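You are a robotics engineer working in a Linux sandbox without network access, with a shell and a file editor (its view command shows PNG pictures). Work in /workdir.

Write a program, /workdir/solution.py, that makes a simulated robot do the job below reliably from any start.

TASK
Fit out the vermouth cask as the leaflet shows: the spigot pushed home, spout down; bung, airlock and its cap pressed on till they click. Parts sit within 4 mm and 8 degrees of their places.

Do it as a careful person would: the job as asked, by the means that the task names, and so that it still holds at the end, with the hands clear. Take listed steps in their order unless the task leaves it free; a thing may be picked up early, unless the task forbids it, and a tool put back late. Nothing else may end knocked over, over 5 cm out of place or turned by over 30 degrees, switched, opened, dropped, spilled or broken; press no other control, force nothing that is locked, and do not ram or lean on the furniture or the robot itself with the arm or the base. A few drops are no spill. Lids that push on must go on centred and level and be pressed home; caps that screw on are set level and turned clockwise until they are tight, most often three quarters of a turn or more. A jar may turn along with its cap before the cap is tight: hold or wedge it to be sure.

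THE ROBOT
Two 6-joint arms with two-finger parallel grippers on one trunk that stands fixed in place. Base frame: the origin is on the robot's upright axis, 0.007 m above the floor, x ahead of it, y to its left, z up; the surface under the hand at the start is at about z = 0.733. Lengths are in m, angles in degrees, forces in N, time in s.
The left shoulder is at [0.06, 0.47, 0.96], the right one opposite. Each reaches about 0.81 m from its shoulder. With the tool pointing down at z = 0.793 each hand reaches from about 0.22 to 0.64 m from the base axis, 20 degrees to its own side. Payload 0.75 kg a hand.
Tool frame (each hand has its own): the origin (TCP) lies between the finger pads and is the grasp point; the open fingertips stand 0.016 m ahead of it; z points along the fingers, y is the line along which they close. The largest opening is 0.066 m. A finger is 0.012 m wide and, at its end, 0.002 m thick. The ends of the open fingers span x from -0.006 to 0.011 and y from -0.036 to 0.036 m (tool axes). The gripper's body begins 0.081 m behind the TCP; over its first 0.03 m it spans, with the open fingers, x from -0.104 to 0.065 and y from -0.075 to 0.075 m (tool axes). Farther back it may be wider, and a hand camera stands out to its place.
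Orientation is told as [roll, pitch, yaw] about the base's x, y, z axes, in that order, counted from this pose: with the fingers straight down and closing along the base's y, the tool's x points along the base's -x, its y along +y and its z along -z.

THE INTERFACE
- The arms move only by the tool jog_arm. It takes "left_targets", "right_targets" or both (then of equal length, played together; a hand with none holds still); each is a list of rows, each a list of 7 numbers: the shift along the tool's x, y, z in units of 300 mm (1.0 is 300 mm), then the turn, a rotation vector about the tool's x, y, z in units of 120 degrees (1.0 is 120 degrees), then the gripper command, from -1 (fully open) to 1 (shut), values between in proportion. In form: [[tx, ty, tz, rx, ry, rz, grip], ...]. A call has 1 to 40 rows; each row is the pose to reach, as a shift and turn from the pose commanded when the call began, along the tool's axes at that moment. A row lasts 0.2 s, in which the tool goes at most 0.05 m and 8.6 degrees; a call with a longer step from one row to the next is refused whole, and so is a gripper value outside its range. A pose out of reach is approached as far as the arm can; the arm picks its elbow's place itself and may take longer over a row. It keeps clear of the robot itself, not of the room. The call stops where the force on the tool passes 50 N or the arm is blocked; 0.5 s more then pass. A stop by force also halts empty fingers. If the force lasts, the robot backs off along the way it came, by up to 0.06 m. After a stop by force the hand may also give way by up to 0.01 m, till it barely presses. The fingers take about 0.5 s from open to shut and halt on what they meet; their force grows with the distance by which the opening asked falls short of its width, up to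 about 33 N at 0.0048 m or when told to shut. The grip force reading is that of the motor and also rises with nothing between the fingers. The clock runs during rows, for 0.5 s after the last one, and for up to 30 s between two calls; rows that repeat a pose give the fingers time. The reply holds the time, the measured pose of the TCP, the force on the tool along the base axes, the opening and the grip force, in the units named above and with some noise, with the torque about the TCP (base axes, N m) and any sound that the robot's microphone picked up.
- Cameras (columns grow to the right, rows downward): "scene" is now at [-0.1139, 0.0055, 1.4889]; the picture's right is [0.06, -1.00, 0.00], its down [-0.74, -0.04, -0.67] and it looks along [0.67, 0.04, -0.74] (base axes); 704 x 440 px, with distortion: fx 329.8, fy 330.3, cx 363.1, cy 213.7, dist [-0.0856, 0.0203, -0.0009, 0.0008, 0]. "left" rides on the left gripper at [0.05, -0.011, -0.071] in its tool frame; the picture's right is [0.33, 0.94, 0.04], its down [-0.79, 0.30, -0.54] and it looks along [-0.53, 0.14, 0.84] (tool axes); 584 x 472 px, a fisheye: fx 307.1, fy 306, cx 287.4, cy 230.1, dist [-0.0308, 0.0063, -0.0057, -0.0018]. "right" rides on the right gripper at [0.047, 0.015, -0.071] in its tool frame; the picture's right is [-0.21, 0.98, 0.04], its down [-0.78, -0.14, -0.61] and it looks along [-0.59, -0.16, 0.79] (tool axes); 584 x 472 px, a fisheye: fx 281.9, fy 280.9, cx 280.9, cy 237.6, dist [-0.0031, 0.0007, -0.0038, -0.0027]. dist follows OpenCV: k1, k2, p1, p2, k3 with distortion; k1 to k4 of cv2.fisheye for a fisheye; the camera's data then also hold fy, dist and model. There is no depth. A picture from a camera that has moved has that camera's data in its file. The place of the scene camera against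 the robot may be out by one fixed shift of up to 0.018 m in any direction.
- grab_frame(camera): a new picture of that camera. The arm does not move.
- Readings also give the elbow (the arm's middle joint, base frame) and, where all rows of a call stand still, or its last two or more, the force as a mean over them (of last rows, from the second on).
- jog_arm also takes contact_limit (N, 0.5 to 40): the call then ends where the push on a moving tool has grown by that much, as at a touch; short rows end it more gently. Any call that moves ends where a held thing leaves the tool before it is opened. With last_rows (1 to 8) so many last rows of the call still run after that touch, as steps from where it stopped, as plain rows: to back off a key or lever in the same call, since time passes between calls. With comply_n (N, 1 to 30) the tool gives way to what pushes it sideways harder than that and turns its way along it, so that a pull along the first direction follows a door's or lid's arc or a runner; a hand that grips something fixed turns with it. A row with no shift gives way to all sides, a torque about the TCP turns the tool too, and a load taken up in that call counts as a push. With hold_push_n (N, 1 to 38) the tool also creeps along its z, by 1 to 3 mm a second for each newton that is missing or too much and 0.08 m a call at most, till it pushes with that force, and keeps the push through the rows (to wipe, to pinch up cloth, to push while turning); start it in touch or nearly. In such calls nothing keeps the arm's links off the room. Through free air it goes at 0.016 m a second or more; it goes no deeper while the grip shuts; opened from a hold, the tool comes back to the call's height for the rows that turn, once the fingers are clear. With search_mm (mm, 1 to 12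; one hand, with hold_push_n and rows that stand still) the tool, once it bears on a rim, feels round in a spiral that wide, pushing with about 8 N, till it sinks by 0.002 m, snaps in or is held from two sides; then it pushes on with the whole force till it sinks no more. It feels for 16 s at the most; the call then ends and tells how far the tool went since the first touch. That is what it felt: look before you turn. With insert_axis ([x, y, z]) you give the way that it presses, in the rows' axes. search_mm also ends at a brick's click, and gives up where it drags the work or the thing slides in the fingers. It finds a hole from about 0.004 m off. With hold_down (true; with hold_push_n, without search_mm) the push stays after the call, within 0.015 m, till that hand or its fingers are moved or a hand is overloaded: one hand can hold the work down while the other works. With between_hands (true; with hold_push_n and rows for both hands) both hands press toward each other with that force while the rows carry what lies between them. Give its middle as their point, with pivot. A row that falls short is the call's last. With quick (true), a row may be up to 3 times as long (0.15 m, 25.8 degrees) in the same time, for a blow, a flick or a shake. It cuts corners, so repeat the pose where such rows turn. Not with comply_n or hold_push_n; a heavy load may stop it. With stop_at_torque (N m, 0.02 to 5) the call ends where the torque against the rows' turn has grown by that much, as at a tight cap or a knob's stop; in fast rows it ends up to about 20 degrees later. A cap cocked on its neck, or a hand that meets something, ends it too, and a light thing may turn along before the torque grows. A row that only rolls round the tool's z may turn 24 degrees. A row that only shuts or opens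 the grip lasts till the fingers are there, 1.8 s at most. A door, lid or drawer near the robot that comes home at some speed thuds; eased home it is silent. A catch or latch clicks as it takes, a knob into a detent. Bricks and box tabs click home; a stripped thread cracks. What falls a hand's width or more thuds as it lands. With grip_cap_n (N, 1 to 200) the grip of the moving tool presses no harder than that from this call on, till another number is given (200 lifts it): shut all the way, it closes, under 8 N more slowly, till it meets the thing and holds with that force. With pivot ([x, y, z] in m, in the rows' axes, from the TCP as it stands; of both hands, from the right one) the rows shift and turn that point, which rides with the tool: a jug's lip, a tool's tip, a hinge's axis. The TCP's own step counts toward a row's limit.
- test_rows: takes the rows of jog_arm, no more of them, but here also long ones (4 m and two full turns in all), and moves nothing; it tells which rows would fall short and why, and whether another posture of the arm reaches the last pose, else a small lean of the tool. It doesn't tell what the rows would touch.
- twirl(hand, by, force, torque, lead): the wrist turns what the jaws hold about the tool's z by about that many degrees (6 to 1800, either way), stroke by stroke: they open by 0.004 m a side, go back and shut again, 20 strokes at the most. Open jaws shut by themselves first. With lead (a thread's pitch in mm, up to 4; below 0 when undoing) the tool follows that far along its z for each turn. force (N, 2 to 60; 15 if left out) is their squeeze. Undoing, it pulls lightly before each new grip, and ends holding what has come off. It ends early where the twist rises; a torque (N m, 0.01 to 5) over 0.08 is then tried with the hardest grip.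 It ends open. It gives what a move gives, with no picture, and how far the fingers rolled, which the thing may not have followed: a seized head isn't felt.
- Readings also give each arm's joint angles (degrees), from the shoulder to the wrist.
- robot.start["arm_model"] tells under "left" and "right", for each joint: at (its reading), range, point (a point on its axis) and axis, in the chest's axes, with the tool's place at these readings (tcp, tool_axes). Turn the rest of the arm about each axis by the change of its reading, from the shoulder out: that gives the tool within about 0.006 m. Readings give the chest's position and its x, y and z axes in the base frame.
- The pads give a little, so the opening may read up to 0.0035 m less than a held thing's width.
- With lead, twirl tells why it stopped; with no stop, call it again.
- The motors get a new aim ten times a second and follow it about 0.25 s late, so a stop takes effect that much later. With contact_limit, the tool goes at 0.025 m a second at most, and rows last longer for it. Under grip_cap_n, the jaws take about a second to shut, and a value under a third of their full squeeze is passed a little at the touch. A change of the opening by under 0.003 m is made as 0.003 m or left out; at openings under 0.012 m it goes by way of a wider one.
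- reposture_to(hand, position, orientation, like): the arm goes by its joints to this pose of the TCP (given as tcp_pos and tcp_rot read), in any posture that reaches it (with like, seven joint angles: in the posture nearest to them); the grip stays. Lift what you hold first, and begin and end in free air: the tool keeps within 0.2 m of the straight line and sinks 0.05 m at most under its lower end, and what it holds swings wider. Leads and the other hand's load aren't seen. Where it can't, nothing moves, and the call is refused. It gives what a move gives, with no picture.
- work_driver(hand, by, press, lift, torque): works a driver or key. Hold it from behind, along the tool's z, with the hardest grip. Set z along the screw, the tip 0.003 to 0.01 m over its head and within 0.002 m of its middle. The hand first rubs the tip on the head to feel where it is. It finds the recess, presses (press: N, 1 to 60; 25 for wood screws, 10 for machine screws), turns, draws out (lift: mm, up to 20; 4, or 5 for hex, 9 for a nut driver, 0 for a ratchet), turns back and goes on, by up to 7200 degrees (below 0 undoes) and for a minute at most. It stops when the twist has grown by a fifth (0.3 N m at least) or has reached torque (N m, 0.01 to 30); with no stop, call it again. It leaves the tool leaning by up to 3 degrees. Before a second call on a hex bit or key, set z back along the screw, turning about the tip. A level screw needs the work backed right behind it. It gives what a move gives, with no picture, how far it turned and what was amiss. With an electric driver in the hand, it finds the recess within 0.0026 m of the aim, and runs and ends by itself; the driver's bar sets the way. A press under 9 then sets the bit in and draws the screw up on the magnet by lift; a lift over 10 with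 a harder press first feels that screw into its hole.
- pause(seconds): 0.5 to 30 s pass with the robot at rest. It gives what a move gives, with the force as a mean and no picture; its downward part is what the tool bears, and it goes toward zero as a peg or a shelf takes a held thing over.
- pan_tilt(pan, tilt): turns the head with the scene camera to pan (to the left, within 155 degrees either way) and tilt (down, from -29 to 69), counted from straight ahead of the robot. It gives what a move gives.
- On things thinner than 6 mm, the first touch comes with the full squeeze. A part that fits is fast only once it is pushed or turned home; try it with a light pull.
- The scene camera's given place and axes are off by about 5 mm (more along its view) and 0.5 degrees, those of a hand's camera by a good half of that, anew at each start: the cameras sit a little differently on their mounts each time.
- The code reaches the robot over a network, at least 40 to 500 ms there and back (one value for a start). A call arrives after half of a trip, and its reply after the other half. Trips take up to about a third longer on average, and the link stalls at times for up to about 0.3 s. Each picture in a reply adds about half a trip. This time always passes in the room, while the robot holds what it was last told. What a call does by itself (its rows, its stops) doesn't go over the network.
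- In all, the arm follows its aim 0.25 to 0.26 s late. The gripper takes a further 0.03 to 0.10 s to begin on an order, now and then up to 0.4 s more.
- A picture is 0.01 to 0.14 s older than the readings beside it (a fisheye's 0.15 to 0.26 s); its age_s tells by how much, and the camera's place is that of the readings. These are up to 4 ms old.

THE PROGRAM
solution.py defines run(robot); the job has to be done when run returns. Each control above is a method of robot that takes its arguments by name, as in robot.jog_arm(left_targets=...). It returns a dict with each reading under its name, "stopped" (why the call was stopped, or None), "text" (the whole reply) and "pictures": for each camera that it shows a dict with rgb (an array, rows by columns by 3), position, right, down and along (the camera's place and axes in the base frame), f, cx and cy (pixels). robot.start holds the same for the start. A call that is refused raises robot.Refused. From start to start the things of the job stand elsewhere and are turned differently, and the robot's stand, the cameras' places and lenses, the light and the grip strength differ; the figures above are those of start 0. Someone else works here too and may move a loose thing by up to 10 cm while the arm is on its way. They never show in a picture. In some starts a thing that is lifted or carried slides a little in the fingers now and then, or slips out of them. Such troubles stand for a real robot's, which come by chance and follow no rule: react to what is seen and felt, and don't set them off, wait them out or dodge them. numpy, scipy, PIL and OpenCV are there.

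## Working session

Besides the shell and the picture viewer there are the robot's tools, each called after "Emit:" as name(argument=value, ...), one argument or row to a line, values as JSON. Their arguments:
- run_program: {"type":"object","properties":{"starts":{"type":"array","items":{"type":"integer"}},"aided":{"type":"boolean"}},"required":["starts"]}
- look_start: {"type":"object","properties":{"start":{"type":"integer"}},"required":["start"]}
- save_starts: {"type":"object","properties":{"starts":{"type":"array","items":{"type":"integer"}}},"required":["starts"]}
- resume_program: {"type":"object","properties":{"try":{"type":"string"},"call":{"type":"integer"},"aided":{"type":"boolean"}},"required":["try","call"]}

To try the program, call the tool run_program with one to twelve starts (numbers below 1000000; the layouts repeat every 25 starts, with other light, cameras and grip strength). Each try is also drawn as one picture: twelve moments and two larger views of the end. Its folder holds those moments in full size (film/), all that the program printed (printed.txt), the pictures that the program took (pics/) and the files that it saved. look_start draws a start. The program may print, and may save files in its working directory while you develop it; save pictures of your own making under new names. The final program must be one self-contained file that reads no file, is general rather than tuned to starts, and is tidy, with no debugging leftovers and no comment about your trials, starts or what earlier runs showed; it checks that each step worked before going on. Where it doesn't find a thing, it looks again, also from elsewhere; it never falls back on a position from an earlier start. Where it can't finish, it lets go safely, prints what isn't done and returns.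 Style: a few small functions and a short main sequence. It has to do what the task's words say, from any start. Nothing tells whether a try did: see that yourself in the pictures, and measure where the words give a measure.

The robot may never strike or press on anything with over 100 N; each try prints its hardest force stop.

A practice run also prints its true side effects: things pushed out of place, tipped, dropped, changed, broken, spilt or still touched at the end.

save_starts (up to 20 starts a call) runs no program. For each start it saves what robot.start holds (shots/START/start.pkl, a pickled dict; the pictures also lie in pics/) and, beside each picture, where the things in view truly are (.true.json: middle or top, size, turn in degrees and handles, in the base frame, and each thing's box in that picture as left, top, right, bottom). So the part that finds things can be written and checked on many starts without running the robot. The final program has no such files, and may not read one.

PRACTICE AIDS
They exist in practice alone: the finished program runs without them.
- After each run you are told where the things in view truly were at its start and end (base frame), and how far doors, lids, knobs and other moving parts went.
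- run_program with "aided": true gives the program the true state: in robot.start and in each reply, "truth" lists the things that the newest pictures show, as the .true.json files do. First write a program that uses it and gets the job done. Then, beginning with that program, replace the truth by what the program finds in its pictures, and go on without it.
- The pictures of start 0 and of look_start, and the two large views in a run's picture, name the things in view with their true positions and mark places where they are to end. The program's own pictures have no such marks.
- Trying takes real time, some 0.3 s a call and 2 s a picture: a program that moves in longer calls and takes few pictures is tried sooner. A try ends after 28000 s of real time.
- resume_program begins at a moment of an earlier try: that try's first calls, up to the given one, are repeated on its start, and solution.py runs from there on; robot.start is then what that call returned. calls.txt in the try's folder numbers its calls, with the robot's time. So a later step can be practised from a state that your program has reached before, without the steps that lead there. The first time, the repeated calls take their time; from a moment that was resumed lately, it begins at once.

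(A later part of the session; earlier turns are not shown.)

Emit:
run_program(
  starts=[813,814,815,817,818,819,820,821,822,823,824,900],
  aided=false,
)

```text
start 813: the program ran to its end; ended at 2502 s after 1078 calls; force stops 1, the hardest at 50 N; side effects: none; picture: runs/050_start813/film.png
truly, at the start (base frame, m): vermouth cask middle [0.426, 0.184, 0.838], turned -95.0 degrees; wooden spigot middle [0.503, 0.357, 0.75], turned 82.0 degrees; spigot handle middle [0.559, -0.174, 0.757], turned 12.0 degrees; copper drip cup middle [0.25, 0.43, 0.75], turned -131.0 degrees; bored bung middle [0.441, 0.012, 0.75], turned -49.0 degrees; airlock body middle [0.452, -0.067, 0.756], turned 125.0 degrees; airlock cap middle [0.33, 0.02, 0.75], turned 37.0 degrees; fittings block middle [0.559, -0.051, 0.748], turned -78.0 degrees
truly, at the end (base frame, m): vermouth cask middle [0.432, 0.19, 0.838], turned -94.0 degrees; wooden spigot middle [0.36, 0.195, 0.81], turned -95.0 degrees; spigot handle middle [0.323, 0.198, 0.833], turned 86.0 degrees; copper drip cup middle [0.322, 0.199, 0.763], turned 56.0 degrees; airlock float middle [0.33, 0.488, 0.763], turned 174.0 degrees; bored bung middle [0.505, 0.08, 0.752], turned -6.0 degrees; airlock body middle [0.452, -0.067, 0.756], turned 125.0 degrees; airlock cap middle [0.33, 0.02, 0.75], turned 37.0 degrees; tap rest middle [0.444, 0.432, 0.758], turned -85.0 degrees
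Looking again, because the cask is not where it was
Looking again, because the cask is not where it was
Looking again, because the cask is not where it was
Looking again, because the bung is not where it should be
Looking again, because the bung is not where it should be
Looking again, because the bung is not where it should be
Looking again, because the bung is not where it should be
Looking again, because the bung is not where it should be
Looking again, because the bung is not where it should be
Looking again, because the bung is not where it should be
Looking again, because the bung is not where it should be
Looking again, because the bung is not where it should be
Not fitted: bung, airlock, float, cap

start 814: the program ran to its end; ended at 675 s after 314 calls; force stops 0; side effects: none; picture: runs/050_start814/film.png
truly, at the start (base frame, m): vermouth cask middle [0.347, 0.046, 0.837], turned 180.0 degrees; wooden spigot middle [0.38, 0.348, 0.756], turned 166.0 degrees; spigot handle middle [0.32, -0.237, 0.763], turned 3.0 degrees; copper drip cup middle [0.273, 0.309, 0.756], turned 9.0 degrees; airlock float middle [0.613, -0.064, 0.768], turned -93.0 degrees; bored bung middle [0.203, -0.276, 0.756], turned -91.0 degrees; airlock body middle [0.498, -0.016, 0.762], turned -50.0 degrees; airlock cap middle [0.295, -0.307, 0.756], turned -60.0 degrees; fittings block middle [0.419, -0.267, 0.782], turned -151.0 degrees; tap rest middle [0.486, 0.225, 0.763], turned -90.0 degrees; leaflet middle [0.684, 0.194, 0.873], turned -99.0 degrees
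truly, at the end (base frame, m): vermouth cask middle [0.348, 0.042, 0.837], turned 179.0 degrees; wooden spigot middle [0.35, 0.108, 0.811], turned 179.0 degrees; spigot handle middle [0.351, 0.143, 0.832], turned 178.0 degrees; copper drip cup middle [0.35, 0.141, 0.768], turned 171.0 degrees; airlock float middle [0.349, -0.001, 0.98], turned -84.0 degrees; bored bung middle [0.347, -0.001, 0.933], turned 106.0 degrees; airlock body middle [0.347, -0.001, 0.961], turned -172.0 degrees; airlock cap middle [0.347, -0.001, 0.999], turned 34.0 degrees; fittings block middle [0.419, -0.267, 0.782], turned -151.0 degrees; tap rest middle [0.486, 0.225, 0.763], turned -90.0 degrees
All parts are fitted.

start 815: the program ran to its end; ended at 729 s after 341 calls; force stops 0; side effects: none; picture: runs/050_start815/film.png
truly, at the start (base frame, m): vermouth cask middle [0.406, 0.202, 0.833], turned -72.0 degrees; wooden spigot middle [0.357, 0.352, 0.752], turned -40.0 degrees; spigot handle middle [0.414, 0.095, 0.759], turned 125.0 degrees; copper drip cup middle [0.284, 0.459, 0.752], turned -103.0 degrees; airlock float middle [0.632, -0.082, 0.764], turned -140.0 degrees; bored bung middle [0.48, -0.164, 0.752], turned 180.0 degrees; airlock body middle [0.296, -0.048, 0.758], turned 174.0 degrees; airlock cap middle [0.386, -0.128, 0.752], turned -120.0 degrees; fittings block middle [0.504, -0.043, 0.75], turned -62.0 degrees
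truly, at the end (base frame, m): vermouth cask middle [0.406, 0.202, 0.833], turned -72.0 degrees; wooden spigot middle [0.344, 0.181, 0.807], turned -71.0 degrees; spigot handle middle [0.311, 0.171, 0.828], turned 108.0 degrees; copper drip cup middle [0.311, 0.171, 0.764], turned 125.0 degrees; airlock float middle [0.448, 0.216, 0.975], turned -35.0 degrees; bored bung middle [0.447, 0.216, 0.928], turned 98.0 degrees; airlock body middle [0.447, 0.216, 0.957], turned 117.0 degrees; airlock cap middle [0.447, 0.216, 0.994], turned -37.0 degrees; tap rest middle [0.415, 0.459, 0.759], turned -29.0 degrees
All parts are fitted.

start 817: the program ran to its end; ended at 800 s after 333 calls; force stops 0; side effects: none; picture: runs/050_start817/film.png
truly, at the start (base frame, m): vermouth cask middle [0.411, 0.058, 0.851], turned -79.0 degrees; wooden spigot middle [0.569, 0.244, 0.759], turned -53.0 degrees; spigot handle middle [0.435, -0.205, 0.767], turned 51.0 degrees; copper drip cup middle [0.303, 0.215, 0.76], turned 32.0 degrees; airlock float middle [0.395, -0.293, 0.773], turned -138.0 degrees; bored bung middle [0.349, -0.213, 0.76], turned 68.0 degrees; airlock body middle [0.315, -0.083, 0.766], turned 45.0 degrees; airlock cap middle [0.493, -0.067, 0.76], turned 30.0 degrees; tap rest middle [0.411, 0.27, 0.768], turned -108.0 degrees; fittings block middle [0.53, -0.219, 0.757], turned 97.0 degrees
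truly, at the end (base frame, m): vermouth cask middle [0.411, 0.058, 0.851], turned -79.0 degrees; wooden spigot middle [0.339, 0.044, 0.821], turned -79.0 degrees; spigot handle middle [0.301, 0.037, 0.846], turned 102.0 degrees; copper drip cup middle [0.301, 0.037, 0.773], turned -140.0 degrees; airlock float middle [0.46, 0.067, 1.012], turned -160.0 degrees; bored bung middle [0.46, 0.067, 0.958], turned 164.0 degrees; airlock body middle [0.46, 0.067, 0.991], turned 108.0 degrees; airlock cap middle [0.46, 0.067, 1.033], turned 2.0 degrees; tap rest middle [0.411, 0.27, 0.768], turned -108.0 degrees
All parts are fitted.

start 818: the program ran to its end; ended at 874 s after 412 calls; force stops 1, the hardest at 50 N; side effects: none; picture: runs/050_start818/film.png
truly, at the start (base frame, m): vermouth cask middle [0.397, -0.001, 0.839], turned -105.0 degrees; wooden spigot middle [0.578, 0.151, 0.753], turned -113.0 degrees; spigot handle middle [0.323, -0.2, 0.76], turned 22.0 degrees; copper drip cup middle [0.304, 0.171, 0.753], turned 22.0 degrees; airlock float middle [0.424, -0.119, 0.765], turned -146.0 degrees; bored bung middle [0.197, -0.172, 0.753], turned 79.0 degrees; airlock body middle [0.374, -0.383, 0.759], turned 126.0 degrees; airlock cap middle [0.266, -0.296, 0.753], turned -159.0 degrees; fittings block middle [0.428, -0.254, 0.751], turned -136.0 degrees; tap rest middle [0.438, 0.254, 0.76], turned -147.0 degrees
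truly, at the end (base frame, m): vermouth cask middle [0.397, -0.001, 0.839], turned -105.0 degrees; wooden spigot middle [0.329, 0.016, 0.811], turned -105.0 degrees; spigot handle middle [0.293, 0.026, 0.834], turned 75.0 degrees; copper drip cup middle [0.296, 0.026, 0.765], turned 164.0 degrees; airlock float middle [0.442, -0.014, 0.99], turned -177.0 degrees; bored bung middle [0.442, -0.013, 0.94], turned -75.0 degrees; airlock body middle [0.442, -0.013, 0.97], turned -97.0 degrees; airlock cap middle [0.442, -0.013, 1.01], turned 113.0 degrees; fittings block middle [0.428, -0.254, 0.751], turned -136.0 degrees; tap rest middle [0.438, 0.254, 0.76], turned -147.0 degrees
Looking again, because the cup is not where it should be
All parts are fitted.

start 819: the program ran to its end; ended at 690 s after 307 calls; force stops 0; side effects: none; picture: runs/050_start819/film.png
truly, at the start (base frame, m): vermouth cask middle [0.35, 0.024, 0.833], turned -82.0 degrees; wooden spigot middle [0.459, 0.141, 0.748], turned -154.0 degrees; spigot handle middle [0.284, -0.142, 0.755], turned 63.0 degrees; copper drip cup middle [0.25, 0.198, 0.749], turned -85.0 degrees; airlock float middle [0.348, -0.085, 0.761], turned -145.0 degrees; bored bung middle [0.33, -0.191, 0.748], turned -179.0 degrees; airlock body middle [0.315, -0.255, 0.754], turned -157.0 degrees; airlock cap middle [0.464, -0.306, 0.748], turned -95.0 degrees; fittings block middle [0.476, -0.166, 0.746], turned -101.0 degrees; tap rest middle [0.375, 0.274, 0.756], turned -133.0 degrees; leaflet middle [0.602, 0.309, 0.877], turned -80.0 degrees
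truly, at the end (base frame, m): vermouth cask middle [0.35, 0.023, 0.833], turned -82.0 degrees; wooden spigot middle [0.282, 0.014, 0.806], turned -82.0 degrees; spigot handle middle [0.247, 0.009, 0.828], turned -82.0 degrees; copper drip cup middle [0.247, 0.009, 0.761], turned 84.0 degrees; airlock float middle [0.396, 0.029, 0.981], turned 177.0 degrees; bored bung middle [0.395, 0.029, 0.932], turned 15.0 degrees; airlock body middle [0.395, 0.029, 0.962], turned -105.0 degrees; airlock cap middle [0.395, 0.029, 1.001], turned -129.0 degrees; tap rest middle [0.375, 0.274, 0.756], turned -133.0 degrees; leaflet middle [0.602, 0.309, 0.877], turned -80.0 degrees
All parts are fitted.

start 820: the program ran to its end; ended at 814 s after 373 calls; force stops 0; side effects: none; picture: runs/050_start820/film.png
truly, at the start (base frame, m): vermouth cask middle [0.393, 0.057, 0.837], turned -94.0 degrees; wooden spigot middle [0.384, 0.336, 0.748], turned -91.0 degrees; spigot handle middle [0.525, -0.132, 0.755], turned -19.0 degrees; copper drip cup middle [0.337, -0.216, 0.748], turned 145.0 degrees; airlock float middle [0.372, -0.102, 0.761], turned -106.0 degrees; bored bung middle [0.351, -0.292, 0.748], turned 86.0 degrees; airlock body middle [0.299, -0.113, 0.754], turned -142.0 degrees; airlock cap middle [0.523, 0.218, 0.748], turned 86.0 degrees; fittings block middle [0.443, -0.179, 0.746], turned -94.0 degrees; tap rest middle [0.423, 0.247, 0.756], turned -127.0 degrees; leaflet middle [0.69, 0.168, 0.858], turned -98.0 degrees
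truly, at the end (base frame, m): vermouth cask middle [0.394, 0.054, 0.837], turned -93.0 degrees; wooden spigot middle [0.321, 0.058, 0.808], turned -93.0 degrees; spigot handle middle [0.284, 0.06, 0.832], turned -94.0 degrees; copper drip cup middle [0.285, 0.062, 0.761], turned 164.0 degrees; airlock float middle [0.441, 0.052, 0.994], turned -62.0 degrees; bored bung middle [0.442, 0.051, 0.942], turned 77.0 degrees; airlock body middle [0.442, 0.051, 0.974], turned 61.0 degrees; airlock cap middle [0.442, 0.051, 1.015], turned 95.0 degrees; tap rest middle [0.423, 0.247, 0.756], turned -127.0 degrees; fittings block middle [0.443, -0.179, 0.746], turned -94.0 degrees
Looking again, because the airlock is not where it should be
All parts are fitted.

start 821: the program ran to its end; ended at 608 s after 307 calls; force stops 0; side effects: none; picture: runs/050_start821/film.png
truly, at the start (base frame, m): vermouth cask middle [0.347, 0.179, 0.841], turned -88.0 degrees; wooden spigot middle [0.37, 0.508, 0.755], turned 3.0 degrees; spigot handle middle [0.573, -0.202, 0.762], turned -164.0 degrees; copper drip cup middle [0.458, 0.318, 0.755], turned 137.0 degrees; airlock float middle [0.376, -0.187, 0.768], turned 104.0 degrees; bored bung middle [0.33, 0.044, 0.755], turned -56.0 degrees; airlock body middle [0.255, -0.14, 0.761], turned -38.0 degrees; airlock cap middle [0.594, 0.071, 0.755], turned -128.0 degrees; fittings block middle [0.481, -0.045, 0.782], turned -110.0 degrees; tap rest middle [0.365, 0.352, 0.763], turned -79.0 degrees
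truly, at the end (base frame, m): vermouth cask middle [0.347, 0.179, 0.841], turned -88.0 degrees; wooden spigot middle [0.278, 0.177, 0.813], turned -88.0 degrees; spigot handle middle [0.241, 0.176, 0.836], turned -89.0 degrees; copper drip cup middle [0.241, 0.176, 0.767], turned -116.0 degrees; airlock float middle [0.392, 0.179, 0.992], turned 84.0 degrees; bored bung middle [0.393, 0.18, 0.942], turned -160.0 degrees; airlock body middle [0.393, 0.18, 0.972], turned -120.0 degrees; airlock cap middle [0.393, 0.18, 1.012], turned 47.0 degrees; tap rest middle [0.365, 0.352, 0.763], turned -79.0 degrees; leaflet middle [0.628, 0.376, 0.885], turned -81.0 degrees
All parts are fitted.

start 822: the program ran to its end; ended at 581 s after 288 calls; force stops 0; side effects: none; picture: runs/050_start822/film.png
truly, at the start (base frame, m): vermouth cask middle [0.481, 0.104, 0.845], turned -87.0 degrees; wooden spigot middle [0.639, 0.426, 0.757], turned -76.0 degrees; spigot handle middle [0.467, -0.001, 0.766], turned -129.0 degrees; copper drip cup middle [0.439, -0.087, 0.759], turned 122.0 degrees; airlock float middle [0.358, -0.025, 0.772], turned -179.0 degrees; bored bung middle [0.507, -0.27, 0.759], turned -176.0 degrees; airlock body middle [0.358, -0.099, 0.765], turned -100.0 degrees; airlock cap middle [0.384, 0.32, 0.759], turned 96.0 degrees
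truly, at the end (base frame, m): vermouth cask middle [0.482, 0.103, 0.845], turned -87.0 degrees; wooden spigot middle [0.412, 0.1, 0.817], turned -87.0 degrees; spigot handle middle [0.376, 0.098, 0.84], turned -88.0 degrees; copper drip cup middle [0.377, 0.099, 0.771], turned 73.0 degrees; airlock float middle [0.53, 0.106, 0.997], turned 152.0 degrees; bored bung middle [0.529, 0.106, 0.947], turned -164.0 degrees; airlock body middle [0.529, 0.106, 0.977], turned -123.0 degrees; airlock cap middle [0.529, 0.106, 1.017], turned 133.0 degrees
All parts are fitted.

start 823: the program ran to its end; ended at 727 s after 341 calls; force stops 0; side effects: none; picture: runs/050_start823/film.png
truly, at the start (base frame, m): vermouth cask middle [0.462, 0.053, 0.838], turned -91.0 degrees; wooden spigot middle [0.563, 0.17, 0.756], turned -179.0 degrees; spigot handle middle [0.448, -0.117, 0.763], turned 94.0 degrees; copper drip cup middle [0.503, -0.073, 0.757], turned -63.0 degrees; airlock float middle [0.374, -0.32, 0.768], turned 31.0 degrees; bored bung middle [0.389, -0.173, 0.756], turned -1.0 degrees; airlock body middle [0.637, -0.082, 0.762], turned 133.0 degrees; airlock cap middle [0.33, 0.171, 0.756], turned 48.0 degrees; fittings block middle [0.526, -0.218, 0.754], turned -84.0 degrees
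truly, at the end (base frame, m): vermouth cask middle [0.462, 0.053, 0.838], turned -91.0 degrees; wooden spigot middle [0.396, 0.053, 0.811], turned -91.0 degrees; spigot handle middle [0.361, 0.054, 0.833], turned 90.0 degrees; copper drip cup middle [0.363, 0.053, 0.768], turned -104.0 degrees; airlock float middle [0.507, 0.053, 0.981], turned 115.0 degrees; bored bung middle [0.506, 0.052, 0.933], turned 130.0 degrees; airlock body middle [0.506, 0.052, 0.962], turned -135.0 degrees; airlock cap middle [0.506, 0.052, 0.999], turned 95.0 degrees; tap rest middle [0.523, 0.294, 0.763], turned -81.0 degrees
All parts are fitted.

start 824: the program ran to its end; ended at 800 s after 380 calls; force stops 0; side effects: none; picture: runs/050_start824/film.png
truly, at the start (base frame, m): vermouth cask middle [0.409, 0.057, 0.838], turned -102.0 degrees; wooden spigot middle [0.383, 0.146, 0.757], turned 170.0 degrees; spigot handle middle [0.316, -0.124, 0.764], turned -13.0 degrees; copper drip cup middle [0.518, 0.236, 0.758], turned 57.0 degrees; airlock float middle [0.37, -0.1, 0.769], turned 75.0 degrees; bored bung middle [0.457, -0.062, 0.757], turned -99.0 degrees; airlock body middle [0.298, -0.28, 0.763], turned -72.0 degrees; airlock cap middle [0.407, -0.305, 0.757], turned -156.0 degrees; fittings block middle [0.428, -0.181, 0.783], turned -96.0 degrees; tap rest middle [0.422, 0.32, 0.765], turned -45.0 degrees; leaflet middle [0.688, 0.191, 0.87], turned -93.0 degrees
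truly, at the end (base frame, m): vermouth cask middle [0.409, 0.057, 0.838], turned -102.0 degrees; wooden spigot middle [0.345, 0.07, 0.812], turned -102.0 degrees; spigot handle middle [0.312, 0.077, 0.833], turned 78.0 degrees; copper drip cup middle [0.314, 0.075, 0.769], turned 52.0 degrees; airlock float middle [0.453, 0.048, 0.979], turned 111.0 degrees; bored bung middle [0.452, 0.048, 0.932], turned -112.0 degrees; airlock body middle [0.452, 0.048, 0.961], turned -112.0 degrees; airlock cap middle [0.452, 0.048, 0.998], turned 167.0 degrees; tap rest middle [0.422, 0.32, 0.765], turned -45.0 degrees; fittings block middle [0.428, -0.181, 0.783], turned -96.0 degrees
Looking again, because the way is out of reach
All parts are fitted.

start 900: the program ran to its end; ended at 1233 s after 543 calls; force stops 0; side effects: none; picture: runs/050_start900/film.png
truly, at the start (base frame, m): vermouth cask middle [0.46, -0.038, 0.827], turned -94.0 degrees; wooden spigot middle [0.64, 0.279, 0.746], turned -51.0 degrees; spigot handle middle [0.407, 0.121, 0.752], turned -90.0 degrees; copper drip cup middle [0.357, 0.243, 0.746], turned 59.0 degrees; airlock float middle [0.561, -0.212, 0.758], turned -90.0 degrees; bored bung middle [0.272, -0.377, 0.746], turned -157.0 degrees; airlock body middle [0.308, -0.155, 0.752], turned 87.0 degrees; airlock cap middle [0.28, -0.238, 0.746], turned 161.0 degrees; fittings block middle [0.46, -0.346, 0.744], turned -83.0 degrees; tap rest middle [0.579, 0.169, 0.753], turned -97.0 degrees
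truly, at the end (base frame, m): vermouth cask middle [0.46, -0.039, 0.827], turned -94.0 degrees; wooden spigot middle [0.395, -0.034, 0.801], turned -94.0 degrees; spigot handle middle [0.36, -0.031, 0.822], turned 85.0 degrees; copper drip cup middle [0.361, -0.03, 0.757], turned 159.0 degrees; airlock float middle [0.506, -0.043, 0.969], turned -122.0 degrees; bored bung middle [0.504, -0.042, 0.922], turned 101.0 degrees; airlock body middle [0.504, -0.042, 0.951], turned 67.0 degrees; airlock cap middle [0.504, -0.042, 0.988], turned 65.0 degrees; fittings block middle [0.46, -0.346, 0.744], turned -83.0 degrees
Looking again, because the handle is not where it should be
Looking again, because stopped in row 5 (right hand): the held thing left the tool; the commanded pose is now the measured one
All parts are fitted.
```

View /workdir/runs/050_start813/film.png

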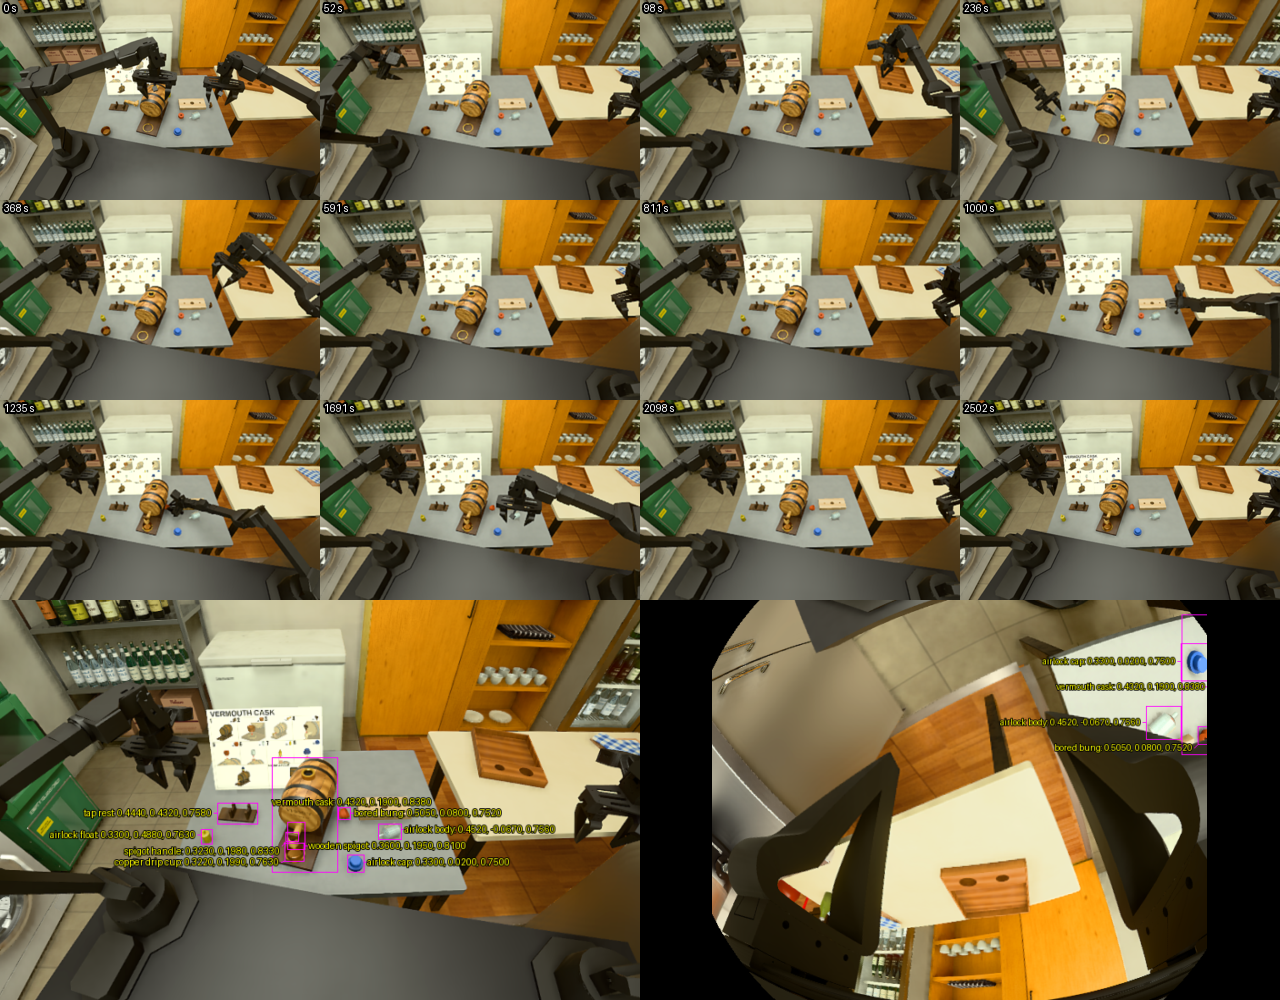

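```bash
cd /workdir && ls runs/050_start813 runs/050_start813/film; ls runs/050_start813/pics | wc -l; sed -n 520,1020p solution.py
```

```text
runs/050_start813:
calls.txt
film
film.png
pics
printed.txt
solution.py

runs/050_start813/film:
00_0s.png
01_52s.png
02_98s.png
03_236s.png
04_368s.png
05_591s.png
06_811s.png
07_1000s.png
08_1235s.png
09_1691s.png
10_2098s.png
11_2502s.png
482

SCAN = np.arange(-16, 17)
WIDE, ROUGH, FINE = [(4, 8), (3, 6), (2, 6)], [(1.2, 8), (.9, 5)], [(.5, 3), (0, 2)]


def scan_edges(thing, view, screens, axes, grain=0):
    """Contrast across the thing's expected edges, and how these move with its pose and scale."""
    points, along = thing.outline(view.eye)
    seen = view.sees(points, [other for other in screens if other.name not in (thing.name, 'table')])
    if seen.sum() < 8:
        return np.zeros((0, len(SCAN))), np.zeros((0, 7))
    points, along = points[seen], along[seen]
    pixels = view.project(points)
    slope = (view.project(points[:, None] + .1 * np.eye(3)) - pixels[:, None]) * 10
    stride = max(1, grain * view.picture['f'] / norm(points - view.eye, axis=1).mean())
    tangent = stride * unit(np.einsum('ni,nij->nj', along, slope))
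    normal = tangent[:, ::-1] * [1, -1]
    line = pixels[:, None] + SCAN[:, None] * normal[:, None]
    image = cv2.GaussianBlur(view.picture['rgb'], (0, 0), .5 * stride - .4).astype(np.float32)
    strip = np.array([sample(image, line + aside * tangent[:, None]) for aside in (-1.5, 0, 1.5)])
    across = norm(np.gradient(strip.mean(0), axis=1), axis=2)
    aslant = norm(strip[2] - strip[0], axis=2) / 3
    contrast = across ** 3 / (across ** 2 + (2 * aslant) ** 2 + 1e-3) / (3 + .03 * strip.mean((0, 2, 3))[:, None])
    push, lever = np.einsum('nij,nj->ni', slope, normal) / stride ** 2, points - axes[:3, 3]
    return contrast, np.c_[push @ axes[:3, :3], np.cross(lever, push) @ axes[:3, :3], ((points - thing.pose[:3, 3]) * push).sum(1)]


def pick_edges(contrast, expected, window):
    """Place (in pixels) and weight of the likeliest edge on each scan line."""
    before, here, after = contrast[:, :-2], contrast[:, 1:-1], contrast[:, 2:]
    places = SCAN[1:-1] + np.clip((after - before) / (4 * here - 2 * (before + after) + 1e-6), -.5, .5)
    likely = here ** 2 / (1 + here ** 2) * (here >= np.maximum(before, after))
    likely = likely / (1 + ((places.T - expected).T / window) ** 2) ** 2
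    best = np.arange(len(here)), (likely * here ** .25).argmax(1)
    return places[best], likely[best]


def fit(thing, views, screens, freedom, axes=None, passes=ROUGH + FINE):
    """Move a thing onto the edges in the views; returns the share of its outline that is met.

    freedom is how far it may be off: shifts and turns (degrees) in the given axes, then scale."""
    axes = pose(thing.pose[:3, 3]) if axes is None else axes
    doubt = np.resize([*freedom, 0], 7) * [1, 1, 1, DEG, DEG, DEG, 1] + 1e-7
    total = np.zeros(7)
    for grain, window in passes:
        contrast, slope = map(np.concatenate, zip(*[scan_edges(thing, view, screens, axes, grain) for view in views]))
        step = np.zeros(7)
        for _ in range(4):
            places, weights = pick_edges(contrast, slope @ step, window)
            weighted = slope.T * weights / (3 * window ** 2)
            step = np.linalg.solve(weighted @ slope + np.diag(doubt ** -2), weighted @ places - total / doubt ** 2)
        total += step
        thing.pose = axes @ nudge(step[:6]) @ inv(axes) @ thing.pose
        thing.scale *= 1 + step[6]
    return weights.sum() / (len(weights) + 12)


def search(thing, views, screens, freedom, axes=None, tries=10):
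    """Fit a thing from its expected pose and from others around that; returns the best share met, and its pose."""
    axes = pose(thing.middle) if axes is None else axes
    doubt, options = np.multiply(freedom, [1, 1, 1, DEG, DEG, DEG]) + 1e-7, []
    for index in range(tries):
        option = replace(thing, pose=axes @ nudge(DICE.normal(0, doubt) * (index > 1)) @ inv(axes) @ thing.pose)
        met = fit(option, views, screens, freedom, axes, ROUGH + FINE if index else FINE * 2)
        option.pose = nearest_alike(option.pose, thing)
        surprise = norm(twist(inv(axes) @ option.pose @ inv(thing.pose) @ axes) / (doubt + 1e-3))
        options.append((met - .015 * surprise, met, option.pose))
    return max(options, key=lambda option: option[0])[1:]


def unless_clearly(usual, unusual):
    """The result of the usual search, unless that of the other is clearly better."""
    return usual if usual[0] > .85 * unusual[0] else unusual


# ------------------------------------------------------------------------- calibration

ARM_DOUBT = np.repeat([3, .3 * DEG, .5 * DEG, 3 * DEG, 3, .4 * DEG], 3)


def landmarks(view):
    """Camera rays and descriptors of the picture's distinctive spots."""
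    grey = cv2.cvtColor(view.picture['rgb'], cv2.COLOR_RGB2GRAY)
    spots, marks = cv2.SIFT_create(1500, contrastThreshold=.015).detectAndCompute(grey, None)
    rays = view.rays(np.array([spot.pt for spot in spots]) - .25)
    seen = view.sees(apply(view.camera, 300 * rays), margin=2.5)
    return rays[seen], np.sqrt(marks / marks.sum(1, keepdims=True))[seen]


def pair_up(views, spots, tolerance):
    """Indices of the spots that look alike in two views and whose rays about meet."""
    ours, theirs = (rays @ view.camera[:3, :3].T for view, (rays, _) in zip(views, spots))
    baseline = unit(views[1].eye - views[0].eye)
    parallax = np.arccos(theirs @ baseline) - np.arccos(ours @ baseline)[:, None]
    meeting = (np.abs(unit(np.cross(baseline, ours)) @ theirs.T) < tolerance) & (-tolerance < parallax) & (parallax < 1)
    alike = spots[0][1] @ spots[1][1].T * meeting
    second, best = np.partition(alike, -2, axis=1)[:, -2:].T
    partner = alike.argmax(1)
    good = np.flatnonzero((best >= alike.max(0)[partner]) & (1 - best < np.minimum(.08, .5 * (1 - second))))
    return np.c_[good, partner[good]]


def track(views, tolerance):
    """Sightings of the spots that several views share: view number, spot number and ray."""
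    spots = [landmarks(view) for view in views]
    starts = np.cumsum([0] + [len(rays) for rays, _ in spots])
    links = np.concatenate([pair_up((views[a], views[b]), (spots[a], spots[b]), tolerance) + starts[[a, b]]
                            for a, b in combinations(range(len(views)), 2)])
    graph = sparse.coo_matrix((np.ones(len(links)), links.T), shape=(starts[-1],) * 2)
    labels = sparse.csgraph.connected_components(graph, directed=False)[1]
    kept = np.bincount(labels)[labels] > 1
    return (np.repeat(np.arange(len(views)), np.diff(starts))[kept], np.unique(labels[kept], return_inverse=True)[1],
            np.concatenate([rays for rays, _ in spots])[kept])


def blocks(matrices, columns):
    return sparse.bsr_matrix((matrices, columns, np.arange(len(columns) + 1))).tocsr()


def triangulate(views, sightings, window):
    """For each sighting: the eye, the ray, the way from the eye to the spot, and a weight."""
    seer, spot, rays = sightings
    cameras = np.array([view.camera for view in views])[seer]
    eyes, rays = cameras[:, :3, 3], np.einsum('nij,nj->ni', cameras[:, :3, :3], rays)
    across = np.eye(3) - rays[:, :, None] * rays[:, None]
    weights, ranges = np.ones(len(rays)), np.full(len(rays), 1500.)
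    for _ in range(4):
        pull = (across + 1e-6 * np.eye(3)) * ((weights / ranges) ** 2)[:, None, None]
        firmness, moment = np.zeros((spot.max() + 1, 3, 3)), np.zeros((spot.max() + 1, 3, 1))
        np.add.at(firmness, spot, pull)
        np.add.at(moment, spot, pull @ (eyes + rays * ranges[:, None])[..., None])
        ways = np.linalg.solve(firmness, moment)[spot, :, 0] - eyes
        ranges = norm(ways, axis=1)
        misses = norm(unit(ways) - rays, axis=1)
        used, weights = weights, 1 / (1 + (misses / window) ** 2 + (120 / ranges) ** 6)
    return eyes, rays, ways, used


def sighting_equations(views, sightings, slopes, window):
    """Normal equations, in the arms' errors, for making the rays to each spot meet."""
    eyes, rays, ways, weights = triangulate(views, sightings, window)
    (seer, spot, _), ranges, used = sightings, norm(ways, axis=1), 2 * weights / window
    lean = (np.eye(3) - unit(ways)[:, :, None] * unit(ways)[:, None]) * (used / ranges)[:, None, None]
    by_camera = np.concatenate([-lean, lean @ skew(eyes) + skew(rays) * used[:, None, None]], 2)
    by_error = (by_camera @ slopes[seer]).reshape(3 * len(rays), -1)
    by_error = np.c_[by_error, ((rays - unit(ways)) * used[:, None]).ravel()]
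    firmness = np.tile(1e-9 * np.eye(3), (spot.max() + 1, 1, 1))
    np.add.at(firmness, spot, lean @ lean)
    shared = blocks(lean, spot).T @ by_error
    return by_error.T @ by_error - shared.T @ (blocks(inv(firmness), np.arange(len(firmness))) @ shared)


def edge_equations(views, thing, screens, slopes, window):
    """Normal equations, in the arms' errors, for meeting the edges of a thing that stands level."""
    system = np.diag(np.r_[np.array([50, 50, 50, 1e-6, 1e-6, .1, .1]) ** -2, np.zeros(slopes.shape[2] + 1)])
    for view, slope in zip(views, slopes):
        contrast, by_thing = scan_edges(thing, view, screens, np.eye(4))
        places, weights = pick_edges(contrast, 0, window)
        rows = np.c_[by_thing, -by_thing[:, :6] @ slope, places]
        system += rows.T * weights @ rows / 2
    return system[7:, 7:] - system[7:, :7] @ np.linalg.solve(system[:7, :7], system[:7, 7:])


def calibrate(arms, views, windows, things=()):
    """Find the arms' errors from spots in the room and the edges of known things; returns the spots."""
    sightings, count = track(views, 2 * windows[0]), len(ARM_DOUBT)
    for window in windows:
        slopes = np.zeros((len(views), 6, 2 * count))
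        for view, slope in zip(views, slopes):
            varied = view.camera_for(view.arm.errors + 1e-6 * np.eye(count).reshape(count, -1, 6))
            slope[:, arms.index(view.arm) * count + np.arange(count)] = twist(varied @ inv(view.camera)).T * 1e6
        system = sighting_equations(views, sightings, slopes, window)
        system += sum(edge_equations(views, thing, things, slopes, 600 * window) for thing in things)
        errors, trust = np.ravel([arm.errors for arm in arms]), np.tile(ARM_DOUBT, 2) ** -2
        step = np.linalg.solve(system[:-1, :-1] + np.diag(trust), system[:-1, -1] - trust * errors)
        for arm, change in zip(arms, step.reshape(2, -1, 6)):
            arm.errors += change
        for view in views:
            view.locate()
        for thing in things:
            fit(thing, views, things, (5, 5, 5, 0, 0, 1, .01), passes=FINE[:1])
    eyes, _, ways, weights = triangulate(views, sightings, window)
    return (eyes + ways)[weights > .8]


# ----------------------------------------------------------------------- finding things

CELL, LEVELS, CORNER = 3, 19, np.array([130, -580, 0])
PLAN = CORNER + CELL * np.moveaxis(np.mgrid[:222, :414, :1], 0, -1)[:, :, 0]
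COLOURS = {  # red less green, green less blue, and red, as shares of the table's grey: means, then spreads
    'table': ((0, 0, 1), (.015, .02, .12)),
    'shade': ((.02, .03, .7), (.025, .035, .2)),
    'wood': ((.16, .23, 1.25), (.07, .1, .22)),
    'dark': ((.14, .09, .5), (.045, .06, .22)),
    'red': ((.47, .19, 1.05), (.15, .12, .3)),
    'yellow': ((.16, .55, 1.15), (.08, .18, .25)),
    'blue': ((-.26, -.36, .43), (.1, .13, .25)),
    'clear': ((-.09, .01, 1.05), (.035, .045, .18)),
}


def commonest(pixels):
    pixels = DICE.choice(pixels, 500)
    traits = np.log(pixels) @ [[1, 0, .1], [-1, 1, 0], [0, -1, 0]]
    alike = norm(traits[:, None] - traits, axis=2) < .03
    return np.median(pixels[alike[alike.sum(1).argmax()]], axis=0)


def colour_shares(plan):
    """For each pixel of a picture scaled to the table's grey, the likelihood of each colour, and of any but grey."""
    traits = plan @ np.float32([[1, 0, 1], [-1, 1, 0], [0, -1, 0]])
    odds = np.stack([(1 + (((traits - mean) / spread) ** 2).sum(-1) / 8) ** -5.5 / spread.prod()
                     for mean, spread in np.float32(list(COLOURS.values()))], -1)
    return np.dstack([odds, odds[..., 2:].sum(-1)]) / odds.sum(-1, keepdims=True)


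class Chart:
    """How well the views agree on each colour, for the cells of the space just above the table."""

    def __init__(self, views, level, screens):
        self.corner = CORNER + level * Z
        sums = np.zeros((LEVELS, *PLAN.shape[:2], len(COLOURS) + 2), np.float32)
        for view in views:
            coarse = PLAN[1::3, 1::3] + level * Z
            seen = view.sees(coarse.reshape(-1, 3), screens, 2).reshape(coarse.shape[:2]).repeat(3, 0).repeat(3, 1)
            plan = sample(view.picture['rgb'], view.project(PLAN + level * Z)) + np.float32(3)
            core = seen & (np.abs(PLAN - [400, 60, 0]) < [190, 370, 1]).all(-1)
            if core.sum() < 2000:
                continue
            votes = np.log(.06 + colour_shares(plan / commonest(plan[core])))
            votes = np.dstack([votes, np.ones_like(plan[..., 0])]) * seen[..., None]
            row, column, height = (view.eye - self.corner) / CELL
            for index in range(LEVELS):
                towards_eye = cv2.getRotationMatrix2D((column, row), 0, 1 - index / height)
                sums[index] += cv2.warpAffine(votes, towards_eye, PLAN.shape[1::-1])
        self.cells = {colour: np.exp((sums[..., index] - .8) / (sums[..., -1] + .3)).transpose(1, 2, 0)
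                      for index, colour in enumerate([*COLOURS, 'any'])}

    def at(self, colour, points):
        index = np.clip(np.rint((points - self.corner) / CELL).astype(int), 0, np.array(self.cells[colour].shape) - 1)
        return self.cells[colour][tuple(np.moveaxis(index, -1, 0))]

    def find_table(self, cask):
        """The edges of the grey area around the cask; what lies beyond them is faded out."""
        labels = ndimage.label(ndimage.binary_opening(self.cells['table'][..., 0] > .22, iterations=3))[0]
        near = labels[norm((PLAN - cask.middle)[..., :2], axis=-1) < 250]
        edges = ConvexHull(PLAN[np.isin(labels, near[near > 0]), :2]).equations
        for cells in self.cells.values():
            cells *= np.interp(overhang(PLAN, edges), (-20, 40), (1, 0))[..., None]
        return edges

    def erase(self, thing):
        near = norm((PLAN - thing.middle)[..., :2], axis=-1) < 1.1 * thing.shape.radius + 10
        outside = thing.distance(PLAN[near][:, None] + np.outer(self.corner[2] + CELL * np.arange(LEVELS), Z), 5) > 4
        for cells in self.cells.values():
            cells[near] *= outside

    def guesses(self, thing, cells, stance, count):
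        """The poses in which the thing, in this stance, best fills a blob in the cells."""
        inside, reach = apply(stance, thing.shape.inside * thing.scale) / CELL, int(thing.shape.radius * thing.scale / CELL) + 4
        flat = cells @ np.histogram(inside[:, 2], np.arange(LEVELS + 1) - .5, density=True)[0].astype(np.float32)
        turns, fills = spin(Z, np.linspace(0, 2 * np.pi, 2 * reach, endpoint=False)), []
        for turn in turns:
            body = np.histogram2d(*apply(turn, inside).T[:2], np.arange(-reach, reach + 2) - .5)[0]
            ring = ndimage.maximum_filter(body > 0, 7) ^ ndimage.binary_dilation(body)
            fills.append(cv2.filter2D(flat, -1, body / body.sum() - ring / ring.sum()))
        fills, found = np.array(fills), []
        for _ in range(count):
            turn, row, column = np.unravel_index(fills.argmax(), fills.shape)
            near = norm(PLAN - PLAN[row, column], axis=2) < thing.shape.radius
            for way in (turn, turn - reach):
                place = PLAN[near][fills[way, near].argmax()] + self.corner * Z
                found.append(pose(place) @ turns[way] @ stance)
            fills[:, near] = -1
        return found


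def stances(thing, slack=.01):
    """Poses that lay a thing over the origin, on each of the faces on which it can rest."""
    alike, found = thing.shape.alike, []
    corners = (thing.shape.corners - thing.shape.inside.mean(0) * [len(alike) == 1, 0, 1]) * thing.scale
    normals, offsets = np.hsplit(ConvexHull(corners).equations, [3])
    stable = (normals @ (-normals * offsets).T + offsets).max(0) < slack
    for down in normals[stable][np.argsort(-offsets[stable, 0])]:
        if all((apply(alike, -down) @ other[2, :3]).max() < .94 for other in found):
            turn = pose(turn=Rotation.align_vectors([-Z, X], [down, (3, 2, 1)], [1, 1e-6])[0].as_rotvec())
            laid = apply(turn, thing.shape.corners * thing.scale)
            found.append(pose(-laid.min(0) - np.ptp(laid, axis=0) * [.5, .5, 0]) @ turn)
    return found


def best_views(thing, views, screens, count=5):
    """The views that show most of a thing, largest and least washed out."""
    points = thing.place(thing.shape.inside[:20])

    def merit(view):
        darkness = 255 - sample(view.picture['rgb'], view.project(points[None])).min(2).mean()
        return view.sees(points, screens).mean() * min(darkness, 30) / norm(view.eye - thing.middle)

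    return sorted(views, key=merit)[-count:]


def best_fit(options, views, screens, freedom):
    """Of some rough guesses at a large thing, the one that can be fitted best."""
    scores = [fit(option, views, screens, freedom, passes=WIDE + ROUGH + FINE) for option in options]
    if max(scores) < .45:
        raise Setback(f'the {options[0].name} was not found')
    return options[np.argmax(scores)]


def find_leaflet(spots, views, cask):
    """The leaflet is the leaning plane that holds most of the landmarks."""
    level = cask.pose[2, 3]
    spots = spots[(np.abs(spots - [650, 100, level + 150]) < [400, 700, 140]).all(1) & (cask.distance(spots) > 10)]
    turns = pose(level * Z) @ spin(Z, np.arange(-180, 0) * DEG)
    across, back, up = np.moveaxis(apply(inv(turns), spots), -1, 0)
    feet = back - up * np.tan(30 * DEG)
    counts = np.array([np.histogram(row, np.arange(0, 1200, 8))[0] for row in feet])
    turn, foot = np.unravel_index(counts.argmax(), counts.shape)
    middle = np.percentile(across[turn, feet[turn] // 8 == foot], [10, 90]).mean()
    options = [Thing('leaflet', LEAFLET, turns[turn] @ pose((middle + aside, 8 * foot + 6, 0))) for aside in range(-90, 91, 30)]
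    return best_fit(options, views, [cask], (50, 50, 0, 0, 0, 2, .1))


def find_cask(views):
    """The cask is found by the brown patch of its board on the table, and then by its outline."""
    board, chart = Thing('board', Shape(BOARD), np.eye(4)), Chart(views, 740, [PLATFORM])
    brown = chart.cells['dark'] + chart.cells['red'] > chart.cells['table'] + chart.cells['shade'] + .05
    grey = np.cumsum(chart.cells['table'][..., 1:2] > .3, axis=1)
    guesses = chart.guesses(board, brown & (0 < grey) & (grey < grey[:, -1:]), pose(-board.middle * X), 3)
    options = [Thing('cask', CASK, guess @ pose(ahead * X)) for guess, ahead in product(guesses, range(-60, 61, 30))]
    return best_fit(options, views, [PLATFORM], (20, 20, 10, 0, 0, 10, .06))


def search_lying(thing, views, screens, level, freedom):
    """Search for a thing on the table, where it mostly lies flat but may lean on something."""
    leaning = search(thing, views, screens, freedom)
    flat = replace(thing, pose=leaning[1])
    ups = np.concatenate([apply(flat.shape.alike, stance[2, :3]) for stance in stances(flat)]) @ flat.pose[:3, :3].T
    flat.pose = pose(flat.middle, np.cross(ups[ups[:, 2].argmax()], Z)) @ pose(-flat.middle) @ flat.pose
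    flat.pose[2, 3] += level - flat.place(flat.shape.corners)[:, 2].min()
    return unless_clearly(search(flat, views, screens, (3, 3, 1, 0, 0, 3), tries=6), leaning)


def search_held(thing, view, screens):
    """Search for a thing in the hand, where it mostly stays put but may slide, swivel or roll."""
    x, _, z = thing.pose[:3, 2] @ view.tool[:3, :3]
    axes, roll = view.tool @ pose(PINCH, np.arctan2(x, z) * Y), 8 if thing.shape.turns == 1 else 1
    return unless_clearly(search(thing, [view], screens, (1, 1.5, 1.2, 1.2, 1.5, roll ** .5), axes, 8),
                          search(thing, [view], screens, (4, 1.5, 4, 1.5, 8, roll), axes, 30))


def find(thing, colour, chart, views, screens):
    """Search for a thing wherever colour and outline speak most for it."""
    tilt = 6 * (thing.name in PARTS)
    guesses = [guess for stance, hue in product(stances(thing, 1), (colour, 'any'))
               for guess in chart.guesses(thing, chart.cells[hue], stance, 5)]

    def support(option):
        inside = option.place(thing.shape.inside)
        return np.all([other.distance(inside, 1) > -2 for other in screens], axis=0).mean() * chart.at(colour, inside).mean() ** .5

    def likelihood(option):
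        met = fit(option, best_views(option, views, screens), screens, (5, 5, 2.5, tilt, tilt, 15), pose(option.middle))
        return met * support(option)

    best = max((replace(thing, pose=guess) for guess in [*guesses, thing.pose]), key=likelihood)
    met, best.pose = search_lying(best, best_views(best, views, screens), screens, chart.corner[2], (3, 3, 2, tilt, tilt, 6))
    return met * min(1, 2.2 * support(best)), best.pose


# ---------------------------------------------------------------------------- planning

FINGER_BALLS = np.concatenate([np.linspace(tip, base, 9) for tip, base in [
    ((-.5, 1, 15.5, 1), (-17, 10, -33, 7)), ((6, 1, 15.5, 1), (21, 10, -33, 7)), ((2.5, 1, 15.5, 1), (2, 17, -35, 13))]]
    + [box((-9, 14), [16], (-45, -62), [15])])
HAND_BALLS = np.r_[FINGER_BALLS, FINGER_BALLS * [1, -1, 1, 1],
                   box((-8, 6), range(-60, 61, 15), [-86], [15]), box((-19, 17), (-72, 72), (-94, -77), [4]),
                   box([-96], (-10, 10), [-107], [16]), box([-77], (-10, 10), [-116], [16]),
                   [(-52, 0, -123, 15), (-20, 3, -115, 24), (0, 3, -115, 24), (0, 0, -150, 36), (0, 0, -180, 30), (0, 0, -200, 32)]]
JAW_TRAVEL = np.outer(np.sign(HAND_BALLS[:, 1]) * (HAND_BALLS[:, 2] > -70), Y / 2)
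FOREARM_BALLS = box([0], [0], range(0, 300, 30), [34])
PITCHES = np.arange(-130, 131, 10) * DEG
BACK_OFF, LIFT, PLAY = 45, 35, 16


def hand_balls(widths):
    return HAND_BALLS[:, :3] + np.multiply.outer(np.minimum(widths, OPEN), JAW_TRAVEL)


def clearance(arm, joints, widths, things, load=np.zeros((0, 3))):
    """For each posture, the least gap between the things and the hand, its camera, its load or the forearm."""
    frames = chain(arm.base, joints)
    centres = np.concatenate([apply(frames[5], hand_balls(widths)), apply(frames[5], [apply(arm.mount, -11 * Z), *load]),
                              apply(frames[2], FOREARM_BALLS[:, :3])], -2)
    radii = np.r_[HAND_BALLS[:, 3], 14, np.zeros(len(load)), FOREARM_BALLS[:, 3]]
    return np.min([(thing.distance(centres, 70) - radii).min(-1) for thing in things], axis=0)


def rate(arm, tools, widths, things):
    """Cost and postures of short runs of tool poses (stations x runs), with the jaws' widths."""
    options = arm.postures(np.array(tools))
    margins = np.minimum(options - JOINT_RANGE[0], JOINT_RANGE[1] - options)
    strain = np.exp(-np.abs(margins) / (8 * DEG)).sum(3) + 2 * np.exp(-(options[..., 4] / (14 * DEG)) ** 2)
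    swing = np.abs(np.diff(options, axis=1)).max((1, 3), initial=0)
    costs = np.where((margins > 0).all((1, 3)) & (swing < 1), strain.max(1) + swing ** 2, np.inf)
    postures = np.where((costs[0] <= costs[1])[:, None], *np.nan_to_num(options))
    costs = costs.min(0)
    for joints, width in zip(postures, np.broadcast_to(widths, postures.shape[:2])):
        fine = np.isfinite(costs)
        if fine.any():
            gaps = clearance(arm, joints[fine], width[fine], things)
            costs[fine] += np.where(gaps > .5, 2.5 / (np.abs(gaps) + .5), np.inf)
    return costs, postures


def arch(arm, ends, shifts):
    """A smooth way between two postures, drawn towards the places that lie so far off their own."""
    options = np.nan_to_num(arm.postures(pose(shifts) @ arm.tool_at(ends)) - ends)
    pulls = np.clip(ends + options[norm(options, axis=2).argmin(0), [0, 1]].clip(-1, 1), *JOINT_RANGE)
    knots = np.array([ends[0], *pulls.repeat(2, 0), ends[1]])[:, None]
    share = np.linspace(0, 1, int(np.abs(np.diff(knots, axis=0)).sum(0).max() / (5 * DEG)) + 5)[:, None]
    while len(knots) > 1:
        knots = knots[:-1] + np.diff(knots, axis=0) * (share - .1 * np.sin(2 * np.pi * share))
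    return knots[0]


def route(arm, goal, things):
    """A clear way through joint space: straight if it can be, else arched as little as needed."""
    ends = np.array([arm.joints, goal])
    load = apply(arm.grasp, arm.load.shape.corners[::3] * arm.load.scale) if arm.load else []
    room = clearance(arm, ends, arm.width, things, load)
    for ample, height in product((18, 10, 5), np.linspace(0, 350, 150)):
        path = arch(arm, ends, height * DICE.normal(Z, .4, (2, 3)))
        dense = ndimage.zoom(path, (2.5, 1), order=1, mode='nearest')
        places = arm.tool_at(dense)[:, :3, 3]
        needed = np.minimum(ample, (room - 3 + .1 * norm(places[:, None] - places[[0, -1]], axis=2)).min(1))
        if (clearance(arm, dense, arm.width, things, load) > needed).all():
            return path[1:]
    raise Setback(f'no clear way for the {arm.side} arm')


def grasps(scene, thing, odd=False):
    """Tool poses in a thing's frame that pinch it across its axis, with their widths and costs; odd ones lie in between.

    Thin holds cost more where the fingers hide them from the camera, as do holds at the foot and those like failed ones."""
    turn, lean, shallow = DICE.uniform(0, [15 * DEG, 10 * DEG, 6]) * odd
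    ways = [(azimuth + turn * (sides is AROUND), height * thing.scale, width * thing.scale, pitch + lean)
            for azimuth, (height, width, sides), pitch in product(AROUND, HOLDS[thing.name], PITCHES) if azimuth in sides]
    azimuths, heights, widths, pitches = np.transpose(ways)
    tools = pose(np.outer(heights, Z)) @ spin(Z, azimuths) @ spin(Y, pitches) @ FINGERS_DOWN @ pose(-PINCH - shallow * Z)
    gaps = (thing.distance(apply(thing.pose @ tools, hand_balls(widths + 5))) - HAND_BALLS[:, 3]).min(1)
    distrust = sum(1.5 * np.exp(-norm((tools[:, 2] - tool[2]) * [2, 2, 2, .1], axis=1) ** 2)
                   for other, tool in scene.letdowns if other is thing)
    costs = (widths < 12) * np.exp(.3 + pitches / (25 * DEG)) + 3 * (heights < 10) + shallow / 4 + distrust
    return tools, widths, np.where(gaps > 2, costs, np.inf)


@dataclass
class Stop:
    """Ways for one arm to hold a part at one place; indexing picks one of them."""
    arm: Arm
    place: np.ndarray
    cost: np.ndarray
    tool: np.ndarray        # in the part's frame
    width: np.ndarray
    backed_off: np.ndarray  # the posture with the open hand clear of the part
    lifted: np.ndarray      # the posture with the part clear of the place

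    def __getitem__(self, index):
        return Stop(self.arm, self.place, *(ways[index] for ways in list(vars(self).values())[2:]))


def rate_stop(arm, thing, family, places, things, pressed=False):
    """Rate the grasps on a part that is taken or left at the first of the places, and moved by the others."""
    tools, widths, costs = family
    held = np.array(places)[:, None] @ tools
    tilt = np.arccos(np.clip(-held[..., 2, 2].max(0), -1, 1))
    fine, postures = np.isfinite(costs) & (tilt < 95 * DEG), np.zeros((len(places) + 3, len(tools), 6))
    looking_up = np.maximum(0, -held[0, :, 2, 0])
    costs = np.where(fine, costs + tilt ** 2 + looking_up * (1 + 2 * pressed * looking_up), np.inf)
    approach = [held[0, fine] @ pose(-back * Z) for back in (BACK_OFF, BACK_OFF / 2, 0)]
    jaws = [widths[fine] + PLAY] * 3 + [widths[fine]] * len(places)
    extra, postures[:, fine] = rate(arm, [*approach, *held[:, fine]], jaws, things)
    costs[fine] += extra + pressed * np.exp((58 - postures[2, fine, 2] / DEG) / 12)
    count = len(tools) // min(thing.shape.turns, len(AROUND))
    best = costs.reshape(-1, count).argmin(0) * count + np.arange(count)
    return Stop(arm, places[0], costs, tools, widths, postures[0], postures[-1])[best]


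def lifting(place, way=LIFT * Z):
    return pose(np.outer([0, .5, 1], way)) @ place


def ease_of_taking(scene, thing, tries=30):
    """The least cost of taking a loose part, and the grasps for it; in a tight spot, odd ones are tried too."""
    options, places = [], lifting(thing.pose)
    while len(options) < tries and all(cost > 6 for cost, _ in options):
        family = grasps(scene, thing, odd=bool(options))
        options.append((min(rate_stop(arm, thing, family, places, scene.around(thing)).cost.min() for arm in scene.arms), family))
    return min(options, key=lambda option: option[0])
```

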